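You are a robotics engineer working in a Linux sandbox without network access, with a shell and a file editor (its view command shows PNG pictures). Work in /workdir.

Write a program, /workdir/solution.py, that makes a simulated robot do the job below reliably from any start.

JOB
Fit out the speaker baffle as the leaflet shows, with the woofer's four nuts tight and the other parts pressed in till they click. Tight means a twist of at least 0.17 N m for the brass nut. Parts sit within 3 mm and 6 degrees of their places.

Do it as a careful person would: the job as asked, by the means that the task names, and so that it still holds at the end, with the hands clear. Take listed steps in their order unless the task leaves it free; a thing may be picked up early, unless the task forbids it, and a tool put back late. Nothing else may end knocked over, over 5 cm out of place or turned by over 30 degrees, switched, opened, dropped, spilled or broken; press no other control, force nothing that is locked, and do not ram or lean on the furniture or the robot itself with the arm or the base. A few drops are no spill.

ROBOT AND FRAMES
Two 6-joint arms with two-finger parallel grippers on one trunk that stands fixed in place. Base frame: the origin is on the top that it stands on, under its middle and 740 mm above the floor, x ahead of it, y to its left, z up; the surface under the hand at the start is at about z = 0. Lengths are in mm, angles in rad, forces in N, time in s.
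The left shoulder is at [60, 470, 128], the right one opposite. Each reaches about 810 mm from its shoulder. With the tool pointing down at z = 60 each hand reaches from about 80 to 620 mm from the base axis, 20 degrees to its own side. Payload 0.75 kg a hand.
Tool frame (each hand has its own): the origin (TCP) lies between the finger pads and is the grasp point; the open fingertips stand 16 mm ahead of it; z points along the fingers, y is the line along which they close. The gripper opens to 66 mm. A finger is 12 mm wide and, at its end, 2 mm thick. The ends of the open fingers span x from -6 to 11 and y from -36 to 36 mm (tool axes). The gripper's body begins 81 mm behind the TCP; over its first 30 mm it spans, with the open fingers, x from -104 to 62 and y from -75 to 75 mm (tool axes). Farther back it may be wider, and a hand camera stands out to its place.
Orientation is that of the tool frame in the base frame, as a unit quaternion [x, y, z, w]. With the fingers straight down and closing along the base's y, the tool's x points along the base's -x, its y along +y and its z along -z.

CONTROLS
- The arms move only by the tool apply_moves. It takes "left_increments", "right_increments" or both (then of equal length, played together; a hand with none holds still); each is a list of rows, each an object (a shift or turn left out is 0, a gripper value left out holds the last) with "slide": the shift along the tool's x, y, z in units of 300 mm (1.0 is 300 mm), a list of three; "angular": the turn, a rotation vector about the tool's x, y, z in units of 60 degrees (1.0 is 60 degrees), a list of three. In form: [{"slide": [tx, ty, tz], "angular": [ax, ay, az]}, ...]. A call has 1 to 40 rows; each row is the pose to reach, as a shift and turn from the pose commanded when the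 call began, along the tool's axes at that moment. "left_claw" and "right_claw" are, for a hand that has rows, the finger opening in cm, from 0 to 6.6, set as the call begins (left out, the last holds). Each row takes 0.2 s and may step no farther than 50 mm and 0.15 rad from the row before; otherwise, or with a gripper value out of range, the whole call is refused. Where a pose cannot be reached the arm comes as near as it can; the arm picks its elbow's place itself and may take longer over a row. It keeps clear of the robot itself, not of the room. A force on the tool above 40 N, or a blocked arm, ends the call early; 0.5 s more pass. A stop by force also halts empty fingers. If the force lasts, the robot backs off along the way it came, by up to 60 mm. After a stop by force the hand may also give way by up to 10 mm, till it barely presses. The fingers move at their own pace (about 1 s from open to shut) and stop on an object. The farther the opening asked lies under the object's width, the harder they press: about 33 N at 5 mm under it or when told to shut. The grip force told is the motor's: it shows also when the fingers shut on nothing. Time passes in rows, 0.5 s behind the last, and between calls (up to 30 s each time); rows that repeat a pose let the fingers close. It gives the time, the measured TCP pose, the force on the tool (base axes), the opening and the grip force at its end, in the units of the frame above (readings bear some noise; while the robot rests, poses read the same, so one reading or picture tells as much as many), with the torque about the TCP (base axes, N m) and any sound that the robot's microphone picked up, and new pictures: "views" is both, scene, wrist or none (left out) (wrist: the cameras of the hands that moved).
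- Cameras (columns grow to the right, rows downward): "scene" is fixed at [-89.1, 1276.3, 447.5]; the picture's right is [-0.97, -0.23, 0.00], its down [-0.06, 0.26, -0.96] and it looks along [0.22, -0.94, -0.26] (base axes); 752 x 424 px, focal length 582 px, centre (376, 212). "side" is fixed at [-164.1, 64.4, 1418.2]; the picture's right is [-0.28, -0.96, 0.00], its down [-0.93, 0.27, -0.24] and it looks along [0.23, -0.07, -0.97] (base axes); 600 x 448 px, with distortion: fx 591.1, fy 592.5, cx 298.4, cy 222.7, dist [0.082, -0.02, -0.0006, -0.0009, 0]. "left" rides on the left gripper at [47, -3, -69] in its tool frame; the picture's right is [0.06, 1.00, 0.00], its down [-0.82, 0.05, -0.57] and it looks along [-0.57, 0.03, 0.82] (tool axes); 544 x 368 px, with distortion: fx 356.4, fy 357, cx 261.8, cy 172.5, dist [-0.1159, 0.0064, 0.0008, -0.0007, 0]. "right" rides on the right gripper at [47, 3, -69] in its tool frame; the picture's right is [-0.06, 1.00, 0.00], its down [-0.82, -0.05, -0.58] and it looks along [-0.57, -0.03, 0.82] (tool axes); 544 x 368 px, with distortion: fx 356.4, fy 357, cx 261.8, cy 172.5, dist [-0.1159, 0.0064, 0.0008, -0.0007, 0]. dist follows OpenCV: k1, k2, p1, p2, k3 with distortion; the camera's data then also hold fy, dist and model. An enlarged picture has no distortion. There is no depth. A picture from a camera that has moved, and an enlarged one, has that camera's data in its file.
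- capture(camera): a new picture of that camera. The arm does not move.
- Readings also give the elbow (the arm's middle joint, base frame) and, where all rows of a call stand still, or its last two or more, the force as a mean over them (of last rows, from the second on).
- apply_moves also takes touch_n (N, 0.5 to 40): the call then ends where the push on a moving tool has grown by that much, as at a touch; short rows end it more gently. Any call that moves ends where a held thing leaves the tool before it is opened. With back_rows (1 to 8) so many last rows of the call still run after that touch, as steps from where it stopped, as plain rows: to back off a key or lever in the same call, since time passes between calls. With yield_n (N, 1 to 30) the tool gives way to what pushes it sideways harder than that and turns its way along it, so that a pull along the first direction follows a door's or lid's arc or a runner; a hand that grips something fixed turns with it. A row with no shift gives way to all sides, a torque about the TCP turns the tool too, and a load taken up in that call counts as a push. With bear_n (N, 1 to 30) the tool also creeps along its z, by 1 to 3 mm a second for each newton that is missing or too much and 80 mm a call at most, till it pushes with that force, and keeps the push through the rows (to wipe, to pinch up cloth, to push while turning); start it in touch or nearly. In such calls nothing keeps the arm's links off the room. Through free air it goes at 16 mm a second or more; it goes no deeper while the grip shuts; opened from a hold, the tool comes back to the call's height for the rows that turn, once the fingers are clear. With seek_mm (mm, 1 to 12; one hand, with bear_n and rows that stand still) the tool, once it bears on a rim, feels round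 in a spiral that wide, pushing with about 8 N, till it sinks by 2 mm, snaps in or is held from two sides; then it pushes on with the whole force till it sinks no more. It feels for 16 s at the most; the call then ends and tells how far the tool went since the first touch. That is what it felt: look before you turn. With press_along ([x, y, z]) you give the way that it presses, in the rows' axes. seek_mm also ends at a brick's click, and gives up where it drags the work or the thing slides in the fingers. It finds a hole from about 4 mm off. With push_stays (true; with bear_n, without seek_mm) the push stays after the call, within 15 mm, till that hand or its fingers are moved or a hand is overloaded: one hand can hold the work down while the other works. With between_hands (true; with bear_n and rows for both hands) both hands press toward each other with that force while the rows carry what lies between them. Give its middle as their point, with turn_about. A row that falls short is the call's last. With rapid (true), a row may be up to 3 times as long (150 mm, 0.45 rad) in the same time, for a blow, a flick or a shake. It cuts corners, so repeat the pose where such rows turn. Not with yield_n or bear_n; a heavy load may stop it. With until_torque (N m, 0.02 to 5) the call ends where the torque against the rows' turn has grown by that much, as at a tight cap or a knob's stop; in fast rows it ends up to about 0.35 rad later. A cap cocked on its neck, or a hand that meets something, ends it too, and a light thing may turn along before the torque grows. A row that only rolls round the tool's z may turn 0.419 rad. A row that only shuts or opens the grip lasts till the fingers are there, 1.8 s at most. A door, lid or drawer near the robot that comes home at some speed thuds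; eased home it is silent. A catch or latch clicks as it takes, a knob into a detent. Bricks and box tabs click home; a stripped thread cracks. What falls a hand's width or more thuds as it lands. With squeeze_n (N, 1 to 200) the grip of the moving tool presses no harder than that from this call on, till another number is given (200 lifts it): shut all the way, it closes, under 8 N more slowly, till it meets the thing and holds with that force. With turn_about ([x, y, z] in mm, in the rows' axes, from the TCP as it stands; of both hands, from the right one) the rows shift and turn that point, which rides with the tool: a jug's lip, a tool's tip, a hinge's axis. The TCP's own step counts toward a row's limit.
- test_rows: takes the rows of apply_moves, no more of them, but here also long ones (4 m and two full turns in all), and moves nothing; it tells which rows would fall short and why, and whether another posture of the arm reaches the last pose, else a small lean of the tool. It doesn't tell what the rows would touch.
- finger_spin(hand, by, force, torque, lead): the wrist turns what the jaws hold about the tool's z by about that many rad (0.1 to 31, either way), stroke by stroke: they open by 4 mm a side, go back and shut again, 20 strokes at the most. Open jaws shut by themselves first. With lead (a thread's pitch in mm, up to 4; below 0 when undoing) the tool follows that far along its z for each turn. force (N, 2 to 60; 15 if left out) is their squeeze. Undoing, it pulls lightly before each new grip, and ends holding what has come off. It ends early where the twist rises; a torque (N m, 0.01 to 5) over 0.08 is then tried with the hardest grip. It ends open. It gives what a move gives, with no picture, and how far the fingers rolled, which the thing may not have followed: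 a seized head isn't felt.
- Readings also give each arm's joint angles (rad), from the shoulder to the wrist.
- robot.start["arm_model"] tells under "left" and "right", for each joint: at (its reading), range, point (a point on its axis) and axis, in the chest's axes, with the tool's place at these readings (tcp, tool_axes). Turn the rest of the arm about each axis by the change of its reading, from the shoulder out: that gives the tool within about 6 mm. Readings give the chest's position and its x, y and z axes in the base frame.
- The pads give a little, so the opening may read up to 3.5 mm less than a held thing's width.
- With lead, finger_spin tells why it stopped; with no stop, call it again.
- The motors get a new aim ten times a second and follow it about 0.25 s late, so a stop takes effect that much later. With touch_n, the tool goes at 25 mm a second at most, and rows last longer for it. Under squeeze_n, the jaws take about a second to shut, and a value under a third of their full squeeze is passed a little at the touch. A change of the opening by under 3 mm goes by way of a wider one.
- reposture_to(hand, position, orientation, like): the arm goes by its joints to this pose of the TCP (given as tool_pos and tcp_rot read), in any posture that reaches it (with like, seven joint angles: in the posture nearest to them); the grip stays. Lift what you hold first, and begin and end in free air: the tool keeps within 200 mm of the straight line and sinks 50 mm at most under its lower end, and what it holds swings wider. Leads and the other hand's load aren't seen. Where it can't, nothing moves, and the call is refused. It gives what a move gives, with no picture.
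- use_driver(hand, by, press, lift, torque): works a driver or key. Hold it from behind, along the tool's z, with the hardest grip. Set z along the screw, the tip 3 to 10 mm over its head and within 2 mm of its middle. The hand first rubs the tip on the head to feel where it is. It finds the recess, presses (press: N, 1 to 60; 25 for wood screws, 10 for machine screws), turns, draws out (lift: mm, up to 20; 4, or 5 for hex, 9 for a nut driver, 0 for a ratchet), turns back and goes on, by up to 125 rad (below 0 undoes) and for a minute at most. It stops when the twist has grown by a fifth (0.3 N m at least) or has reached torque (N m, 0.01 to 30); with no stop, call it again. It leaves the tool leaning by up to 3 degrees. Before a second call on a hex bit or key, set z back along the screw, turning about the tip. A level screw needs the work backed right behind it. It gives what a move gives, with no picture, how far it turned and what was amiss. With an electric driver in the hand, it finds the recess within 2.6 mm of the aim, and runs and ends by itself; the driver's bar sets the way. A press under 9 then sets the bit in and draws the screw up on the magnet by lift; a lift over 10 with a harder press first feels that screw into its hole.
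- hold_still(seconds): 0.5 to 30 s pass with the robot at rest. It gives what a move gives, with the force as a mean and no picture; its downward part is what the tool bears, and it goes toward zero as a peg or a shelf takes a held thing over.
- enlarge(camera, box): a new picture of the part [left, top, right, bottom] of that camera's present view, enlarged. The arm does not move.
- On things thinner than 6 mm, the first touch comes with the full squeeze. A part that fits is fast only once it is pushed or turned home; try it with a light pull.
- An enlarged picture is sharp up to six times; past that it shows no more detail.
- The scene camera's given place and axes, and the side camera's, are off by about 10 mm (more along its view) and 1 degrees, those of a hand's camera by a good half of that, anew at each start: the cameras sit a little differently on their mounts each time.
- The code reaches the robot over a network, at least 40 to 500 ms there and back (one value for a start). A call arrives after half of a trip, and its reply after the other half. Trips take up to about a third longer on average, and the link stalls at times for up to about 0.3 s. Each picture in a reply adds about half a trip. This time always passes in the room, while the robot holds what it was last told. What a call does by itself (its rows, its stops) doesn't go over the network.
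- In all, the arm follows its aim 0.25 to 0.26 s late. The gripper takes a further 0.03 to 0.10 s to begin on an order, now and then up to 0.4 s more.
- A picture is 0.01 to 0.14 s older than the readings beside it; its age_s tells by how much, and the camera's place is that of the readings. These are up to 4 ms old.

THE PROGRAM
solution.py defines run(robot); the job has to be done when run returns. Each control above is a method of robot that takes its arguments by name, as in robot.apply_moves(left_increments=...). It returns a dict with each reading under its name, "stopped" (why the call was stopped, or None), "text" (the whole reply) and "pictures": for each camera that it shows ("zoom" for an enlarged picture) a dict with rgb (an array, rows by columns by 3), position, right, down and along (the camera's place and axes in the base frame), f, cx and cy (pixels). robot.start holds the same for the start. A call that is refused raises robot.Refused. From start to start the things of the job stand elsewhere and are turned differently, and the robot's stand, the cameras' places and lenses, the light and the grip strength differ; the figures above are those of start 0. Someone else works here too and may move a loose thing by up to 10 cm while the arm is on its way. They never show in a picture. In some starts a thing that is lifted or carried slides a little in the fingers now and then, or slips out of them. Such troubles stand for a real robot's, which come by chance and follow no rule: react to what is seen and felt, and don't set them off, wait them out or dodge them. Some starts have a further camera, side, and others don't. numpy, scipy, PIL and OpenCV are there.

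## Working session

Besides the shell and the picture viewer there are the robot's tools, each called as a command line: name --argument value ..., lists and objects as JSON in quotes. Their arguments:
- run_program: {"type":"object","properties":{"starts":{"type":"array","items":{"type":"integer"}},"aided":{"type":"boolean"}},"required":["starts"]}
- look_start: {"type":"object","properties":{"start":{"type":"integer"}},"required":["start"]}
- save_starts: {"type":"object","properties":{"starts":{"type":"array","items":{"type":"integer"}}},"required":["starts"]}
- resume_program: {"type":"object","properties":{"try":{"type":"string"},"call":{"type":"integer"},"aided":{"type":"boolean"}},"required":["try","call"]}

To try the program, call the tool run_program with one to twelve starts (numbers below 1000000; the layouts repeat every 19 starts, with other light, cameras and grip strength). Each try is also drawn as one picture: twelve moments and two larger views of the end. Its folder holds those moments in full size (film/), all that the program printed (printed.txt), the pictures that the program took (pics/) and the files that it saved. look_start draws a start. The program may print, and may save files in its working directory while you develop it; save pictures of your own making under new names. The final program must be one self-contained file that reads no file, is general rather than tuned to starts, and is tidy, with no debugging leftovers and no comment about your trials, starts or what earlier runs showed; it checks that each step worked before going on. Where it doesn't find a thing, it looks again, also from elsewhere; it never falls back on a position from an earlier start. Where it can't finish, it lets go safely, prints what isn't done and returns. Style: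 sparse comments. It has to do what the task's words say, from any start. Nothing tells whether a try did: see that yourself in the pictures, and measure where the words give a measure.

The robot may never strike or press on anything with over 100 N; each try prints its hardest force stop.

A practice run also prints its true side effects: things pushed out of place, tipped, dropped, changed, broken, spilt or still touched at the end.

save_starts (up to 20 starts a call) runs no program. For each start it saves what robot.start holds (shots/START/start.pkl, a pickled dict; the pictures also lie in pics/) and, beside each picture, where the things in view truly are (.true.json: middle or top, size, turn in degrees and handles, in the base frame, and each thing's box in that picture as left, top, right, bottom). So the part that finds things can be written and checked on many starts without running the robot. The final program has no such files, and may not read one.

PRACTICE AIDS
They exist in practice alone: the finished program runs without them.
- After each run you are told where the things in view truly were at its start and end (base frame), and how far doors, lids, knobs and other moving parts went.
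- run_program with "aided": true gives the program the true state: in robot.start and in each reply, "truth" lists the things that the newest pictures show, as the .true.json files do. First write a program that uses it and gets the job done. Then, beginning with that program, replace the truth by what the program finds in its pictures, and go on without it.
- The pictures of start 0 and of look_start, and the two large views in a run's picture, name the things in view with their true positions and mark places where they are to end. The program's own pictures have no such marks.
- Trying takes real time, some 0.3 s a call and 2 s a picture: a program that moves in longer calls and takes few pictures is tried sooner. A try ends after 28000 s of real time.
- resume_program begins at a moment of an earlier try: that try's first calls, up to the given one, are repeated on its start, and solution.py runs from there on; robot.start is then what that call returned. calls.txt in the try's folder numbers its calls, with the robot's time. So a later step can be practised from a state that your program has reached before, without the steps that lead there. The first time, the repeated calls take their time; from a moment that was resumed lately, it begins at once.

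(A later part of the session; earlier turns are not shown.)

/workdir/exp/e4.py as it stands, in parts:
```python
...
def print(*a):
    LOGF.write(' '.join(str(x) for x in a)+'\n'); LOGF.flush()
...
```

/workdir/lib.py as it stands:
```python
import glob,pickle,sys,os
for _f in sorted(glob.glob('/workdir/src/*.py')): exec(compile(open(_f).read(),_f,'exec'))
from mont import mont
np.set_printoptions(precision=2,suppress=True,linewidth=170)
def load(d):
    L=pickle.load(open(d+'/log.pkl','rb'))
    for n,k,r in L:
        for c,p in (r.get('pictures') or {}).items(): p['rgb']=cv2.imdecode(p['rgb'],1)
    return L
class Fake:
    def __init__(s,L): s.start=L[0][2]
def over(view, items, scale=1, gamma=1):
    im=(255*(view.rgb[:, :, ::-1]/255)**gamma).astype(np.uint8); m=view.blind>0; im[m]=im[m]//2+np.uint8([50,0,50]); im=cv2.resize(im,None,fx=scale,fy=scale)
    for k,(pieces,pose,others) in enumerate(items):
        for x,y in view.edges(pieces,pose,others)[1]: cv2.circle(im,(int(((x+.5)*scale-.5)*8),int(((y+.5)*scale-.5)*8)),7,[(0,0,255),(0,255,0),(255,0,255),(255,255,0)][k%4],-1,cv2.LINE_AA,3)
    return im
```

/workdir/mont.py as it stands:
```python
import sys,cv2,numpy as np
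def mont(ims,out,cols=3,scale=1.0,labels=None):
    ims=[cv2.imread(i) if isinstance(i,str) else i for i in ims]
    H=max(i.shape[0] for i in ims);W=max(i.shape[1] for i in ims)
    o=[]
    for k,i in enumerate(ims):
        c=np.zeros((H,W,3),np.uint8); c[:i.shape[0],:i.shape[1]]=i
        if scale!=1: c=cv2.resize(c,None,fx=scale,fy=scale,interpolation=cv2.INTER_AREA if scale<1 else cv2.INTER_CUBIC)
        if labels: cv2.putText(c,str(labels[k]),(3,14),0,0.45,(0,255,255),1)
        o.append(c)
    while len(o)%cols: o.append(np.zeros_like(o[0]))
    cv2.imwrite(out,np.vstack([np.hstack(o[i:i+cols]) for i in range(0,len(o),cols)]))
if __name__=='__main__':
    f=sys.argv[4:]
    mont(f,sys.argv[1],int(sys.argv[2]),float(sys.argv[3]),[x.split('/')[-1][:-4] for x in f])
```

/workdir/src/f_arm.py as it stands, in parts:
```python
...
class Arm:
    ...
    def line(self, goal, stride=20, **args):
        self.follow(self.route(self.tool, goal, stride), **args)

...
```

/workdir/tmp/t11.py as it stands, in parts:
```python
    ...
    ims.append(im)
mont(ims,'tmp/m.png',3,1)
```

View /workdir/tmp/m.jpg

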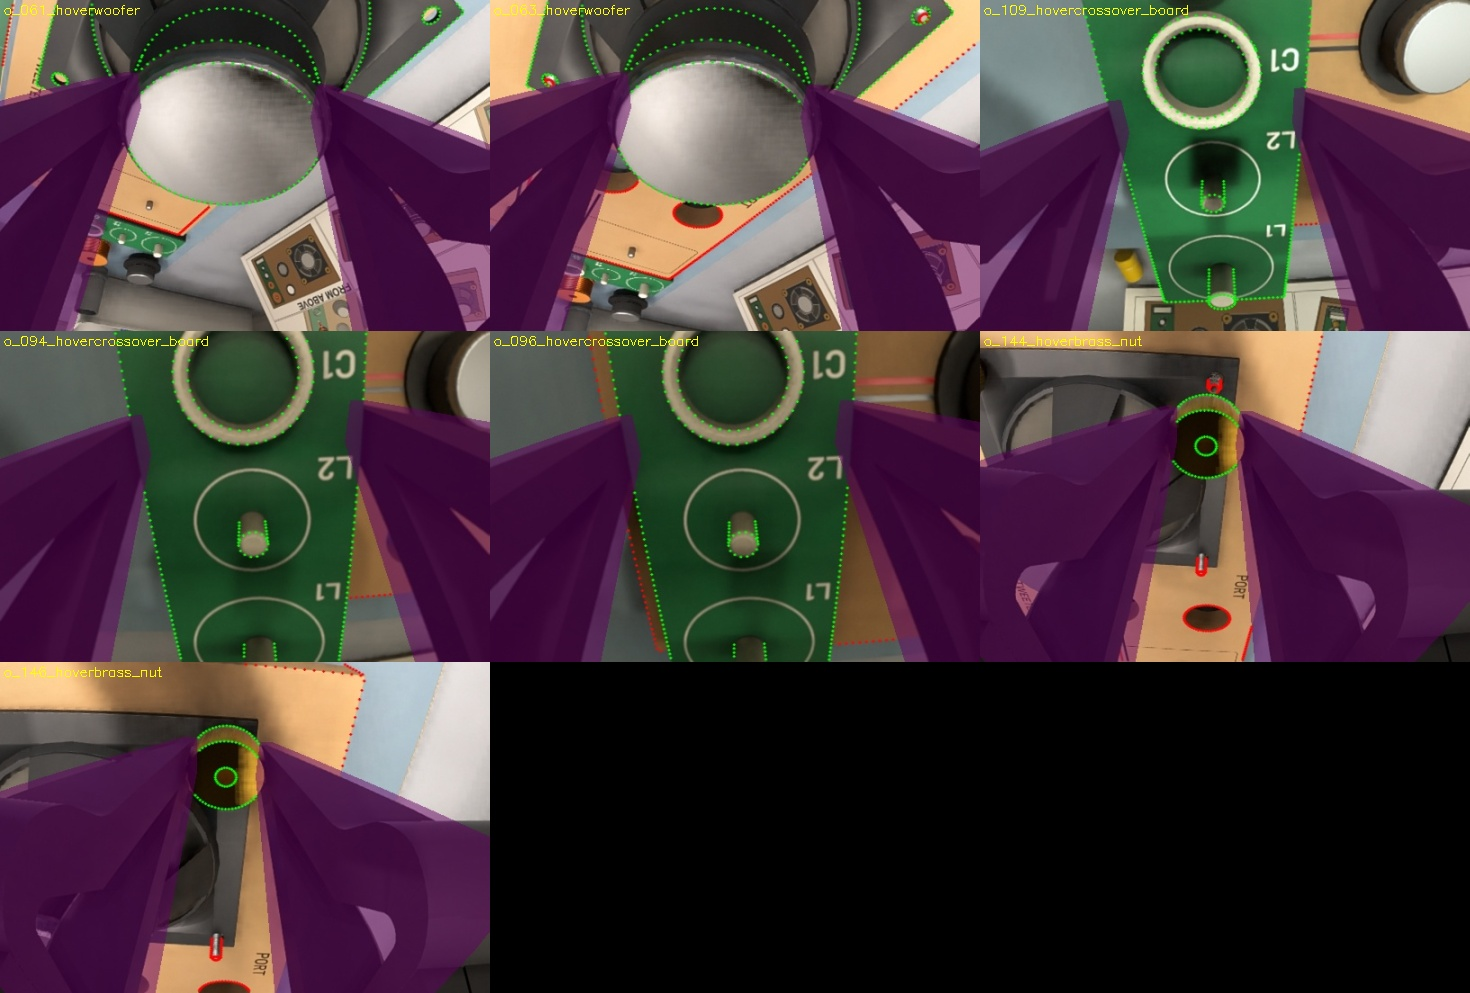

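```bash
cd /workdir && python3 - <<EOF
from lib import *
L=load('runs/009_start15'); im=L[177][2]['pictures']['zoom']['rgb'][:,:,::-1]
L2=load('runs/009_start10'); im2=L2[149][2]['pictures']['zoom']['rgb'][:,:,::-1]
def w(im,c):
    H=cv2.getPerspectiveTransform(np.float32(c),np.float32([(100,100),(1100,100),(1100,400),(100,400)])); o=cv2.warpPerspective(im,H,(1200,500),flags=cv2.INTER_CUBIC)
    for x in range(-20,21,2): cv2.line(o,(600+25*x,90),(600+25*x,410),(0,0,255) if x%10==0 else (255,150,0),1); cv2.putText(o,str(x),(590+25*x,80),0,.45,(0,0,255))
    for y in range(-6,7,2): cv2.line(o,(90,250-25*y),(1110,250-25*y),(255,150,0),1); cv2.putText(o,str(y),(60,255-25*y),0,.45,(0,0,255))
    return o
mont([w(im,[(216.5,277.5),(200,128),(251,126),(261.5,276)]),w(im2,[(279,252),(262,96.7),(313,92),(323,249)])],'tmp/m.png',1)
EOF
```

```text
(no output)
```

View /workdir/tmp/m.png

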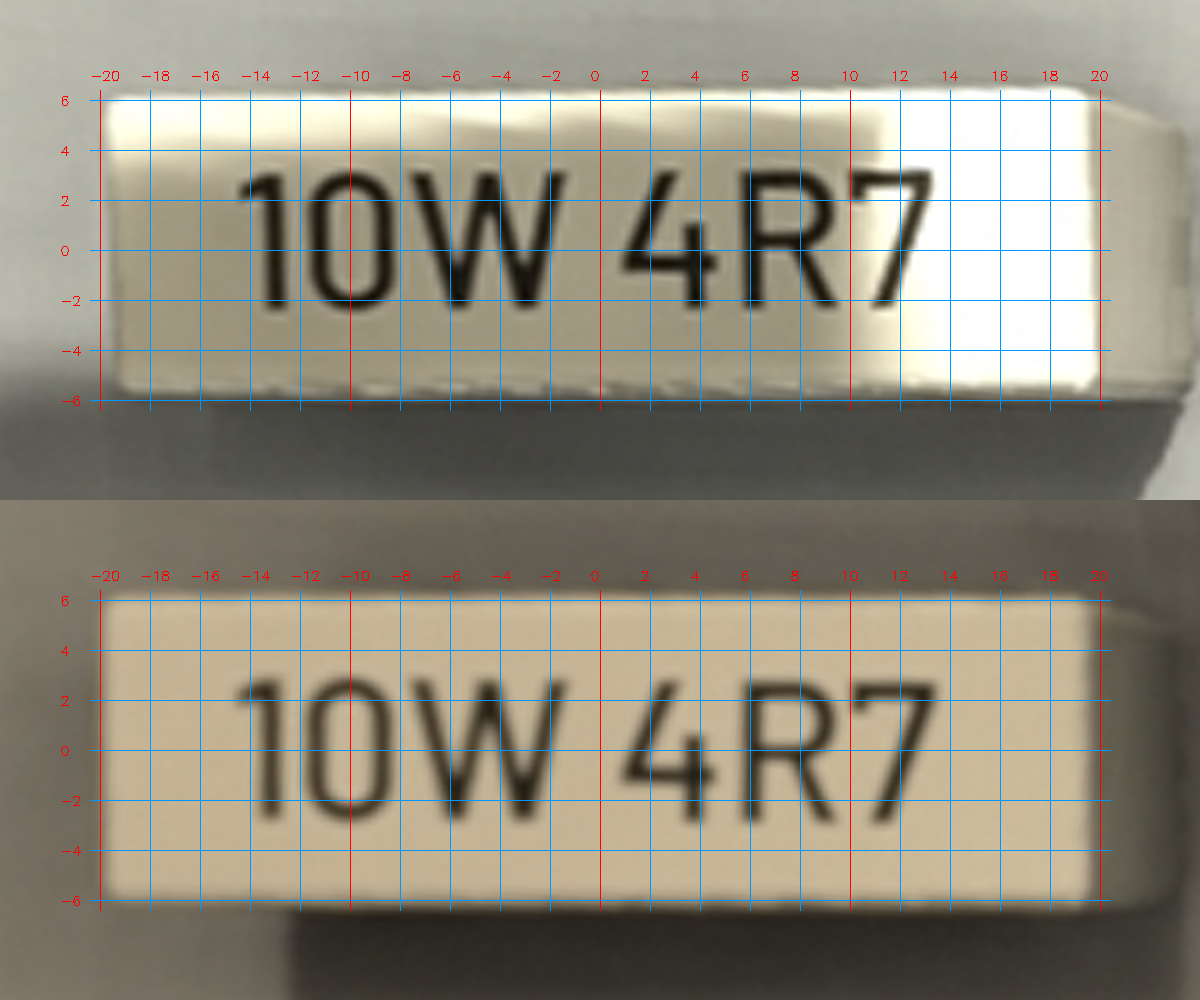

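```bash
cd /workdir && ls runs/; ls runs/00[1-4]*/pics | head -60; python3 - <<EOF
from lib import *
L=load('runs/009_start10'); print({k:v for k,v in L[123][2].items() if 'heard' in k})
L=load('runs/009_start3'); print({k:v for k,v in L[-1][2].items() if not k.startswith(('left_','right_','chest','truth','text','pict'))})
EOF
```

```text
002_start12
003_start12
004_start0
005_start0
005_start1
005_start16
005_start5
005_start7
006_start14
006_start2
007_start14
007_start6
008_start4
008_start6
009_start0
009_start1
009_start10
009_start11
009_start12
009_start15
009_start16
009_start18
009_start2
009_start3
009_start5
009_start7
runs/002_start12/pics:
000_left.json
000_left.png
000_right.json
000_right.png
000_scene.json
000_scene.png
000_side.json
000_side.png
001_zoom.json
001_zoom.png
002_zoom.json
002_zoom.png
003_zoom.json
003_zoom.png
004_zoom.json
004_zoom.png
005_zoom.json
005_zoom.png
006_zoom.json
006_zoom.png
007_zoom.json
007_zoom.png
008_zoom.json
008_zoom.png
009_zoom.json
009_zoom.png
010_zoom.json
010_zoom.png
011_zoom.json
011_zoom.png

runs/003_start12/pics:
000_left.json
000_left.png
000_right.json
000_right.png
000_scene.json
000_scene.png
000_side.json
000_side.png

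runs/004_start0/pics:
000_left.json
000_left.png
000_right.json
000_right.png
000_scene.json
000_scene.png
000_side.json
000_side.png
001_right.json
001_right.png
036_right.json
036_right.png
038_right.json
038_right.png
039_right.json
039_right.png
040_right.json
{'heard': 'snap, pop'}
{'stopped': 'stopped in row 4 (right hand): the arm was blocked; the commanded pose is now the measured one', 'time': 73.7, "right joints allow a turn about the tool's z of": [2.967, -2.967], 'stops so far': 1, 'stopped in row 4 (right hand)': 'the arm was blocked; the commanded pose is now the measured one'}
```

```bash
cd /workdir && ls && wc -l src/*.py exp/dev_tail.py exp/e6.py lib.py && cat src/a_math.py src/b_shape.py src/c_kin.py
```

```text
__pycache__
build.sh
dev.py
exp
lib.py
mont.py
pics
runs
shots
solution.py
src
start0
tmp
tools_m.py
   88 src/a_math.py
   88 src/b_shape.py
   47 src/c_kin.py
  144 src/d_view.py
  110 src/e_kinds.py
  284 src/f_arm.py
  199 src/g_bench.py
  189 src/h_job.py
   30 exp/dev_tail.py
   93 exp/e6.py
   16 lib.py
 1288 total
"""Fits out the speaker baffle as its leaflet shows. Lengths are in mm, angles in rad."""
import functools
import itertools
import math
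from collections import namedtuple

import cv2
import numpy as np
from scipy import ndimage, optimize
from scipy.spatial.transform import Rotation

DEG = math.pi / 180
EX, EY, UP = np.eye(3)


def vec(*values):
    return np.array(values, float)


def norm(v):
    return float(np.linalg.norm(v))


def unit(v):
    return v / max(norm(v), 1e-9)


def wrap(angle, period=2 * math.pi):
    return (angle + period / 2) % period - period / 2


def angle_between(a, b):
    return math.acos(np.clip(unit(a) @ unit(b), -1, 1))


def spin(rotvec):
    return cv2.Rodrigues(np.asarray(rotvec, float))[0]


def rotvec_of(matrix):
    return Rotation.from_matrix(matrix).as_rotvec()


def swing(a, b):
    """The shortest rotation that takes direction a to direction b."""
    axis = np.cross(a, b)
    if norm(axis) < 1e-9:
        axis = np.cross(a, EX if abs(a[0]) < 0.9 else EY)
    return spin(unit(axis) * angle_between(a, b))


class Pose:
    def __init__(self, R=None, p=(0, 0, 0)):
        self.R = np.eye(3) if R is None else R
        self.p = np.array(p, float)

    def __matmul__(self, other):
        if isinstance(other, Pose):
            return Pose(self.R @ other.R, self.R @ other.p + self.p)
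        return np.asarray(other, float) @ self.R.T + self.p

    def inv(self):
        return Pose(self.R.T, -self.R.T @ self.p)

    def shifted(self, shift):
        return Pose(self.R, self.p + shift)

    def nudged(self, step):
        return Pose(spin(step[3:]) @ self.R, self.p + step[:3])

    def minus(self, other):
        return np.r_[self.p - other.p, rotvec_of(self.R @ other.R.T)]

    @property
    def axis(self):
        return self.R[:, 2]

    @property
    def yaw(self):
        return math.atan2(self.R[1, 0] - self.R[0, 1], self.R[0, 0] + self.R[1, 1])

    @property
    def tilt(self):
        return angle_between(self.axis, UP)


def flat(x, y, z, yaw=0.0):
    return Pose(spin(UP * yaw), (x, y, z))


class Shape:
    """A thing's edges and the solids that hide them, in its own frame (z up, foot at z = 0)."""

    def __init__(self):
        self.points, self.tangents = np.zeros((0, 3)), np.zeros((0, 3))
        self.barrels, self.rods, self.blocks = [], [], []

    def edge(self, points, tangents):
        self.points = np.vstack([self.points, points])
        self.tangents = np.vstack([self.tangents, np.broadcast_to(tangents, np.shape(points))])
        return self

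    def line(self, a, b, pitch=3.0):
        a, b = np.array(a, float), np.array(b, float)
        n = max(2, round(norm(b - a) / pitch))
        return self.edge(a + np.outer((np.arange(n) + 0.5) / n, b - a), unit(b - a))

    def ring(self, r, z, at=(0, 0), pitch=3.0):
        a = np.linspace(0, 2 * math.pi, max(8, round(2 * math.pi * r / pitch)), endpoint=False)
        c, s = np.cos(a), np.sin(a)
        return self.edge(np.c_[at[0] + r * c, at[1] + r * s, z + 0 * a], np.c_[-s, c, 0 * a])

    def frame(self, half, z, at=(0, 0), pitch=3.0):
        corners = [(at[0] + i * half[0], at[1] + j * half[1], z) for i, j in ((1, 1), (-1, 1), (-1, -1), (1, -1))]
        for a, b in zip(corners, corners[1:] + corners[:1]):
            self.line(a, b, pitch)
        return self

    def rod(self, r, z0, z1, at=(0, 0), rims=(0, 1), pitch=3.0):
        self.rods.append((*at, r, z0, z1))
        self.barrels.append((*at, r, z0, z1, pitch))
        for end in rims:
            self.ring(r, (z0, z1)[end], at, pitch)
        return self

    def block(self, half, z0, z1, at=(0, 0), rims=(0, 1), pitch=3.0):
        self.blocks.append((at[0] - half[0], at[1] - half[1], z0, at[0] + half[0], at[1] + half[1], z1))
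        for end in rims:
            self.frame(half, (z0, z1)[end], at, pitch)
        if z1 - z0 > 10:
            for i, j in itertools.product((-1, 1), repeat=2):
                x, y = at[0] + i * half[0], at[1] + j * half[1]
                self.line((x, y, z0 + 1), (x, y, z1 - 1), pitch)
        return self

    def outline(self, eye):
        """Edge points and tangents that an eye at this place sees."""
        points, tangents = [self.points], [self.tangents]
        for x, y, r, z0, z1, pitch in self.barrels:
            d = math.hypot(eye[0] - x, eye[1] - y)
            n = int((z1 - z0) / pitch)
            if n and d > r and math.sqrt(d * d - r * r) > 0.2 * abs(eye[2] - z1):
                z = z0 + (np.arange(n) + 0.5) / n * (z1 - z0)
                for side in (-1, 1):
                    a = math.atan2(eye[1] - y, eye[0] - x) + side * math.acos(r / d)
                    points.append(np.c_[np.full(n, x + r * math.cos(a)), np.full(n, y + r * math.sin(a)), z])
                    tangents.append(np.tile(UP, (n, 1)))
        points, tangents = np.vstack(points), np.vstack(tangents)
        seen = ~self.hides(points, eye, -0.15)
        return points[seen], tangents[seen]

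    def hides(self, points, eye, margin):
        """Which points lie behind the solids, grown by the margin."""
        ray = eye - points
        ray = np.where(np.abs(ray) < 1e-6, 1e-6, ray)
        hidden = np.zeros(len(points), bool)
        if self.rods:
            x, y, r, z0, z1 = np.array(self.rods).T[:, :, None]
            dx, dy = points[:, 0] - x, points[:, 1] - y
            a = ray[:, 0] ** 2 + ray[:, 1] ** 2
            mid = -(dx * ray[:, 0] + dy * ray[:, 1]) / a
            half = np.sqrt(np.maximum(mid ** 2 - (dx ** 2 + dy ** 2 - (r + margin) ** 2) / a, 0))
            s0, s1 = (z0 - margin - points[:, 2]) / ray[:, 2], (z1 + margin - points[:, 2]) / ray[:, 2]
            enter = np.maximum(np.maximum(mid - half, np.minimum(s0, s1)), 0)
            hidden |= (enter < np.minimum(np.minimum(mid + half, np.maximum(s0, s1)), 1)).any(0)
        for box in self.blocks:
            s0, s1 = (np.array(box[:3]) - margin - points) / ray, (np.array(box[3:]) + margin - points) / ray
            hidden |= np.maximum(np.minimum(s0, s1).max(1), 0) < np.minimum(np.maximum(s0, s1).min(1), 1)
        return hidden

    def distance(self, points):
        """Each point's distance from the solids, negative inside."""
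        gaps = [np.c_[np.hypot(points[:, 0] - x, points[:, 1] - y) - r, np.maximum(z0 - points[:, 2], points[:, 2] - z1)]
                for x, y, r, z0, z1 in self.rods]
        gaps += [np.maximum(box[:3] - points, points - box[3:]) for box in self.blocks]
        return np.min([np.linalg.norm(np.maximum(g, 0), axis=1) + np.minimum(g.max(1), 0) for g in gaps], axis=0)


class Linkage:
    """One arm's kinematics: waist, shoulder, elbow, forearm roll, wrist pitch, wrist roll."""

    JOINTS = [0, 1, 3, 4, 5, 6]

    def __init__(self, model, chest):
        points = np.array(model['point']) + chest
        self.shoulder = points[1]
        self.upper = norm(points[3] - points[1])
        self.fore = norm(points[5] - points[3])
        self.hand = norm(np.add(model['tcp'], chest) - points[5])
        self.crank = angle_between(points[3] - points[1], UP) * np.sign(model['at'][1] + 0.2) - model['at'][1]
        mirror = np.sign(model['axis'][0][2])
        self.signs = vec(mirror, 1, 1, mirror, 1, mirror)
        self.limits = np.sort(np.array(model['range'])[self.JOINTS] * self.signs[:, None], axis=1)

    def links(self, q):
        """Elbow, wrist, the joints' axes and the tool's pose."""
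        waist = spin(UP * q[0])
        elbow = self.shoulder + waist @ vec(math.sin(q[1] + self.crank), 0, math.cos(q[1] + self.crank)) * self.upper
        fore = waist @ spin(EY * (q[1] + q[2]))
        wrist = elbow + fore[:, 2] * self.fore
        rolled = fore @ spin(UP * q[3])
        R = rolled @ spin(EY * q[4]) @ spin(UP * q[5])
        axes = np.array([UP, waist[:, 1], waist[:, 1], fore[:, 2], rolled[:, 1], R[:, 2]])
        return elbow, wrist, axes, Pose(R, wrist + R[:, 2] * self.hand)

    def forward(self, q):
        return self.links(q)[3]

    def inverse(self, tool, margin=0.0):
        """Joint angles, elbow up, or None where the pose is out of reach."""
        d = tool.p - tool.axis * self.hand - self.shoulder
        span = norm(d)
        if not abs(self.upper - self.fore) < span < self.upper + self.fore:
            return None
        q = np.zeros(6)
        q[0] = math.atan2(d[1], d[0])
        inner = math.acos((self.upper ** 2 + span ** 2 - self.fore ** 2) / (2 * self.upper * span))
        q[1] = angle_between(d, UP) - inner - self.crank
        q[2] = math.acos((span ** 2 - self.upper ** 2 - self.fore ** 2) / (2 * self.upper * self.fore)) + self.crank
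        M = (spin(UP * q[0]) @ spin(EY * (q[1] + q[2]))).T @ tool.R
        q[3:] = math.atan2(M[1, 2], M[0, 2]), math.acos(np.clip(M[2, 2], -1, 1)), math.atan2(M[2, 1], -M[2, 0])
        inside = (q >= self.limits[:, 0] + margin).all() and (q <= self.limits[:, 1] - margin).all()
        return q if inside else None
```

```bash
cd /workdir && cat src/d_view.py src/e_kinds.py
```

```text
class View:
    """A picture with its lens, its camera's pose and the pixels that the fingers cover."""

    def __init__(self, picture, pose):
        self.rgb, self.pose = picture['rgb'], pose
        self.tone = np.sqrt(self.rgb.astype(np.float32) + 4) * 16
        self.f = vec(picture['f'], picture.get('fy', picture['f']))
        self.centre = vec(picture['cx'], picture['cy']) - 0.5
        self.dist = np.array(picture.get('dist', np.zeros(5)), float)
        self.size = vec(*self.rgb.shape[1::-1])
        self.blind = np.zeros(self.rgb.shape[:2], np.uint8)

    def lens(self, local):
        xy = local[..., :2] / np.maximum(local[..., 2:], 1.0)
        x, y = xy[..., 0], xy[..., 1]
        r2 = np.minimum(x * x + y * y, 2.0)
        k1, k2, p1, p2, _ = self.dist
        gain = 1 + k1 * r2 + k2 * r2 * r2
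        bent = [x * gain + 2 * p1 * x * y + p2 * (r2 + 2 * x * x), y * gain + 2 * p2 * x * y + p1 * (r2 + 2 * y * y)]
        return np.stack(bent, -1) * self.f + self.centre

    def pixels(self, points):
        return self.lens((points - self.pose.p) @ self.pose.R)

    def rays(self, pixels):
        xy = (np.reshape(pixels, (-1, 1, 2)) - self.centre) / self.f
        xy = cv2.undistortPoints(xy, np.eye(3), self.dist)[:, 0]
        return np.c_[xy, np.ones(len(xy))] @ self.pose.R.T

    def ground(self, pixels, z):
        rays = self.rays(pixels)
        return self.pose.p + rays * ((z - self.pose.p[2]) / np.minimum(rays[:, 2:], -0.05))

    def grain(self, point):
        """Millimetres a pixel at that point."""
        return (point - self.pose.p) @ self.pose.axis / self.f[0]

    def cover(self, points):
        hull = cv2.convexHull(np.clip(self.pixels(points), -2e4, 2e4).round().astype(np.int32))
        cv2.fillConvexPoly(self.blind, hull, 1)

    def sees(self, pixels, margin=2):
        inside = ((pixels > margin) & (pixels < self.size - 1 - margin)).all(-1)
        i = np.where(inside[..., None], pixels, 0).round().astype(int)
        return inside & (self.blind[i[..., 1], i[..., 0]] == 0)

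    def sample(self, image, pixels):
        pixels = pixels.astype(np.float32)
        return cv2.remap(image, pixels[..., 0], pixels[..., 1], cv2.INTER_LINEAR, borderMode=cv2.BORDER_REPLICATE)

    def edges(self, pieces, pose, others=()):
        """The visible edge points of rigidly joined pieces, their pixels and their directions there."""
        placed = [(shape, pose @ place) for shape, place in pieces]
        all_points, all_tangents = [], []
        for shape, place in placed:
            points, tangents = shape.outline(place.inv() @ self.pose.p)
            points, tangents = place @ points, tangents @ place.R.T
            seen = self.sees(self.pixels(points))
            for other, at in placed + list(others):
                if other is not shape or at is not place:
                    back = at.inv()
                    seen &= ~other.hides(back @ points, back @ self.pose.p, 0.7)
            all_points.append(points[seen])
            all_tangents.append(tangents[seen])
        points = np.vstack(all_points)
        pixels = self.pixels(points)
        along = self.pixels(points + 0.01 * np.vstack(all_tangents)) - pixels
        return points, pixels, along / (np.linalg.norm(along, axis=1, keepdims=True) + 1e-12)

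    def steps(self, pixels, along, span):
        """Offsets and strengths of the picture's edges across each model edge."""
        across = along[:, ::-1] * (1, -1)
        offsets = np.arange(-span - 2, span + 3)
        line = pixels[:, None] + offsets[:, None] * across[:, None]
        tone = sum(self.sample(self.tone, line + k * along[:, None]) for k in (-1.5, 0, 1.5)) / 3
        step = np.linalg.norm(tone[:, 2:] - tone[:, :-2], axis=2) / 3.46
        a, b, c = step[:, :-2], step[:, 1:-1], step[:, 2:]
        peak = (b >= a) & (b > c) & self.sees(line[:, 2:-2], 1)
        where = offsets[2:-2] + 0.5 * (a - c) / np.minimum(a - 2 * b + c, -1e-6) * peak
        return across, where, peak * b ** 2 / (b ** 2 + 36)

    def fit(self, pieces, pose, spans, trust, others=(), prior=None):
        """Pulls a model's edges onto the picture's; trust is the information matrix of the prior pose."""
        prior = prior or pose
        for span in spans:
            points, pixels, along = self.edges(pieces, pose, others)
            if len(points) < 8:
                return Fit(pose, 0.0, 0, np.zeros((6, 6)))
            across, where, power = self.steps(pixels, along, span)
            pull = np.stack([((self.pixels(points + 0.01 * e) - pixels) * across).sum(1) / 0.01 for e in np.eye(3)], 1)
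            J = np.hstack([pull, np.cross(points - pose.p, pull)])
            step, off = np.zeros(6), pose.minus(prior)
            for sigma in np.geomspace(span / 2, max(span / 6, 0.6), 5):
                miss = where - (J @ step)[:, None]
                near = power * np.exp(-0.5 * (miss / sigma) ** 2)
                total = near.sum(1)
                weight = total / (total + 0.2) / (sigma ** 2 + 1)
                info = J.T @ (J * weight[:, None])
                error = (near * miss).sum(1) / (total + 1e-9)
                step += np.linalg.solve(info + trust, J.T @ (weight * error) - trust @ (off + step))
            pose = pose.nudged(step)
        hits = (power * np.exp(-0.5 * ((where - (J @ step)[:, None]) / (span / 3)) ** 2)).max(1)
        return Fit(pose, hits.mean(), len(points), info)

    def ridges(self, shrink):
        """How well the picture's edges agree with each of eight directions."""
        tone = cv2.resize(self.tone, None, fx=1 / shrink, fy=1 / shrink, interpolation=cv2.INTER_AREA)
        clear = cv2.resize(self.blind, tone.shape[1::-1], interpolation=cv2.INTER_NEAREST) == 0
        gx, gy = cv2.Sobel(tone, -1, 1, 0) / 8, cv2.Sobel(tone, -1, 0, 1) / 8
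        scale = clear / ((gx * gx + gy * gy).sum(2) + 40)
        a, b = (gx * gx - gy * gy).sum(2) * scale, 2 * (gx * gy).sum(2) * scale
        return np.array([cv2.GaussianBlur(a * math.cos(k * math.pi / 4) + b * math.sin(k * math.pi / 4), (0, 0), 0.8)
                         for k in range(8)], np.float32)

    def slide(self, shape, poses, reach, cell=1.0):
        """Shifts each pose across the picture, by up to reach, to where its edges fit best; the best first."""
        shrink = max(1.0, cell / self.grain(poses[0].p))
        w = round(reach / self.grain(poses[0].p) / shrink)
        maps = np.pad(self.ridges(shrink), ((0, 0), (2 * w, 2 * w), (2 * w, 2 * w)))
        windows = np.lib.stride_tricks.sliding_window_view(maps, (2 * w + 1, 2 * w + 1), (1, 2))
        found = []
        for pose in poses:
            points, tangents = shape.outline(pose.inv() @ self.pose.p)
            pixels = self.pixels(pose @ points)
            along = self.pixels(pose @ (points + 0.01 * tangents)) - pixels
            k = np.round(np.arctan2(along[:, 0], -along[:, 1]) / (math.pi / 8)).astype(int) % 8
            i = np.round((pixels + 0.5) / shrink - 0.5).astype(int) + w
            ok = ((i >= 0) & (i < windows.shape[2:0:-1])).all(1)
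            score = windows[k[ok], i[ok, 1], i[ok, 0]].sum(0)
            y, x = np.unravel_index(score.argmax(), score.shape)
            middle = self.pixels(pose.p)
            before, after = self.ground([middle, middle + (vec(x, y) - w) * shrink], pose.p[2])
            found.append((score.max() - 0.15 * ok.sum(), pose.shifted(after - before)))
        return [pose for _, pose in sorted(found, key=lambda f: -f[0])]


Fit = namedtuple('Fit', 'pose share count info')


def trust_of(shift, turn):
    """An information matrix from the spreads of shift (mm) and turn (degrees)."""
    return np.diag(1 / np.r_[np.broadcast_to(shift, 3), np.broadcast_to(turn, 3) * DEG] ** 2)


BOARD_TOP, PANEL, STUD, PLATE = 9.0, 24.0, 16.0, 11.0
CORNERS = list(itertools.product((-53, 53), repeat=2))


class Kind:
    """A part. Grips are (turn, width) of the jaws about its axis; the fingertips go down to the height tips."""

    def __init__(self, name, shape, grips, tips, period=None):
        self.name, self.shape, self.tips, self.period = name, shape, tips, period
        self.grips = grips if isinstance(grips, list) else [(turn, grips) for turn in range(0, 360, 15)]
        self.height = max([rod[4] for rod in shape.rods] + [block[5] for block in shape.blocks])
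        self.radius = np.hypot(*shape.points[:, :2].T).max()
        self.alone = [(shape, Pose())]


def lathe(*rods):
    shape = Shape()
    for rod in rods:
        shape.rod(*rod, pitch=1.5)
    return shape


def baffle_shape():
    shape = Shape().block((160, 95), 0, PANEL)
    for r, at in ((52, (-82, 0)), (17.2, (42, 60)), (21.7, (34, -12))):
        shape.ring(r, PANEL, at, 2)
    for x, y in CORNERS:
        shape.rod(2.5, PANEL, PANEL + STUD, (x - 82, y), (), 1).ring(1.7, PANEL + STUD, (x - 82, y), 0.7)
    return shape


def woofer_shape():
    shape = Shape().block((62, 62), 0, 3, pitch=2).ring(52, 3, pitch=2)
    for at in CORNERS:
        shape.ring(3.3, 3, at, 1.5)
    shape.rod(27.3, 36, 53, pitch=2).rod(24.8, 53, 58, rims=(1,), pitch=2)
    shape.rods += [(0, 0, 46, 3, 10), (0, 0, 38, 10, 20), (0, 0, 29, 20, 35)]
    return shape


def crossover_shape():
    shape = Shape().block((27, 87), 0, PLATE, pitch=2)
    shape.rod(4.9, PLATE, 26, (0, 63.5), (1,), 1.5).rod(3.4, PLATE, 22, (0, 17.9), (1,), 1.5)
    for y, r in ((-19, 11.1), (-48, 8.2)):
        shape.rod(r + 3, PLATE, 18.1, (0, y), (1,), 2).ring(r, 18.1, (0, y), 2)
    return shape.block((23, 8.9), PLATE, 15.8, (0, -75.1), (1,), 2).frame((20.1, 6.2), 15.8, (0, -75.1), 2)


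def coil_shape(r, height, bore):
    shape = lathe((r, 0, 2), (r - 1.2, 2, height - 2), (r, height - 2, height))
    return shape.ring(bore, height, pitch=1).ring(bore, 0, pitch=1)


def capacitor_shape(r, height):
    return lathe((r, 0, 9.2), (r, 9.2, height - 0.8)).ring(r - 2.1, height, pitch=1.5)


def nut_shape():
    shape = Shape().rod(7.6, 0, 5.6, pitch=1).rod(10.85, 6.8, 16.2, rims=(0,), pitch=1).rod(10.33, 16.2, 17, rims=(1,), pitch=1)
    return shape.ring(2.85, 17, pitch=0.7).ring(3.88, 0, pitch=0.7)


def port_shape():
    return lathe((17, 0, 13.7), (20, 13.7, 16.7), (17, 16.7, 66)).ring(14.5, 66, pitch=1.5).ring(14.5, 0, pitch=1.5)


BOARD = Kind('board', Shape().block((380, 125), 0, BOARD_TOP, pitch=6), [], 0, math.pi)
BAFFLE = Kind('baffle', baffle_shape(), [], 0, 2 * math.pi)
WOOFER = Kind('woofer', woofer_shape(), 54.6, 37, math.pi / 2)
NUT = Kind('brass nut', nut_shape(), 21.6, 4)
PORT = Kind('port tube', port_shape(), 34, 22)
TWEETER = Kind('tweeter', lathe((21.5, 0, 9.9), (26, 9.9, 12.8), (18.3, 12.8, 27.8), (16.9, 27.8, 31)), 36.6, 16)
CROSSOVER = Kind('crossover board', crossover_shape(), [(90, 54), (270, 54)], 3, 2 * math.pi)
LARGE_COIL = Kind('large coil', coil_shape(21, 22, 5.1), 42, 4)
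SMALL_COIL = Kind('small coil', coil_shape(15, 18, 3.65), 30, 4)
RESISTOR = Kind('resistor', Shape().block((20, 6), 0, 15, pitch=1.5), [(0, 12), (180, 12), (90, 40), (270, 40)], 7, math.pi)
SMALL_CAPACITOR = Kind('small capacitor', capacitor_shape(8, 26), 16, 10)
LARGE_CAPACITOR = Kind('large capacitor', capacitor_shape(11, 34), 22, 11)

# What carries a part, its place on that, and how far above the place it meets its hole, post or stud.
Slot = namedtuple('Slot', 'kind carrier place travel')
LEAFLET = [
    Slot(WOOFER, BAFFLE, flat(-82, 0, PANEL), STUD),
    *[Slot(NUT, BAFFLE, flat(x - 82, y, PANEL + 7), STUD - 7) for x, y in CORNERS],
    Slot(PORT, BAFFLE, flat(42, 60, PANEL - 13.7), 13.7),
    Slot(TWEETER, BAFFLE, flat(34, -12, PANEL - 9.9), 9.9),
    Slot(CROSSOVER, BAFFLE, flat(120, 0, PANEL), 9),
    Slot(LARGE_COIL, CROSSOVER, flat(0, 63.5, PLATE), 15),
    Slot(SMALL_COIL, CROSSOVER, flat(0, 17.9, PLATE), 11),
    Slot(RESISTOR, CROSSOVER, flat(0, -75.1, PLATE), 4.8),
    Slot(SMALL_CAPACITOR, CROSSOVER, flat(0, -48, PLATE), 7.1),
    Slot(LARGE_CAPACITOR, CROSSOVER, flat(0, -19, PLATE), 7.1),
]


class Thing:
    """A part on the bench; seat is its pose on the baffle once it is fitted."""

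    def __init__(self, kind, pose):
        self.kind, self.pose, self.seat = kind, pose, None

    @property
    def middle(self):
        return self.pose @ (UP * self.kind.height / 2)

    def bounds(self, margin):
        points = self.pose @ self.kind.shape.points
        return np.array(list(itertools.product(*zip(points.min(0) - margin, points.max(0) + margin))))
```

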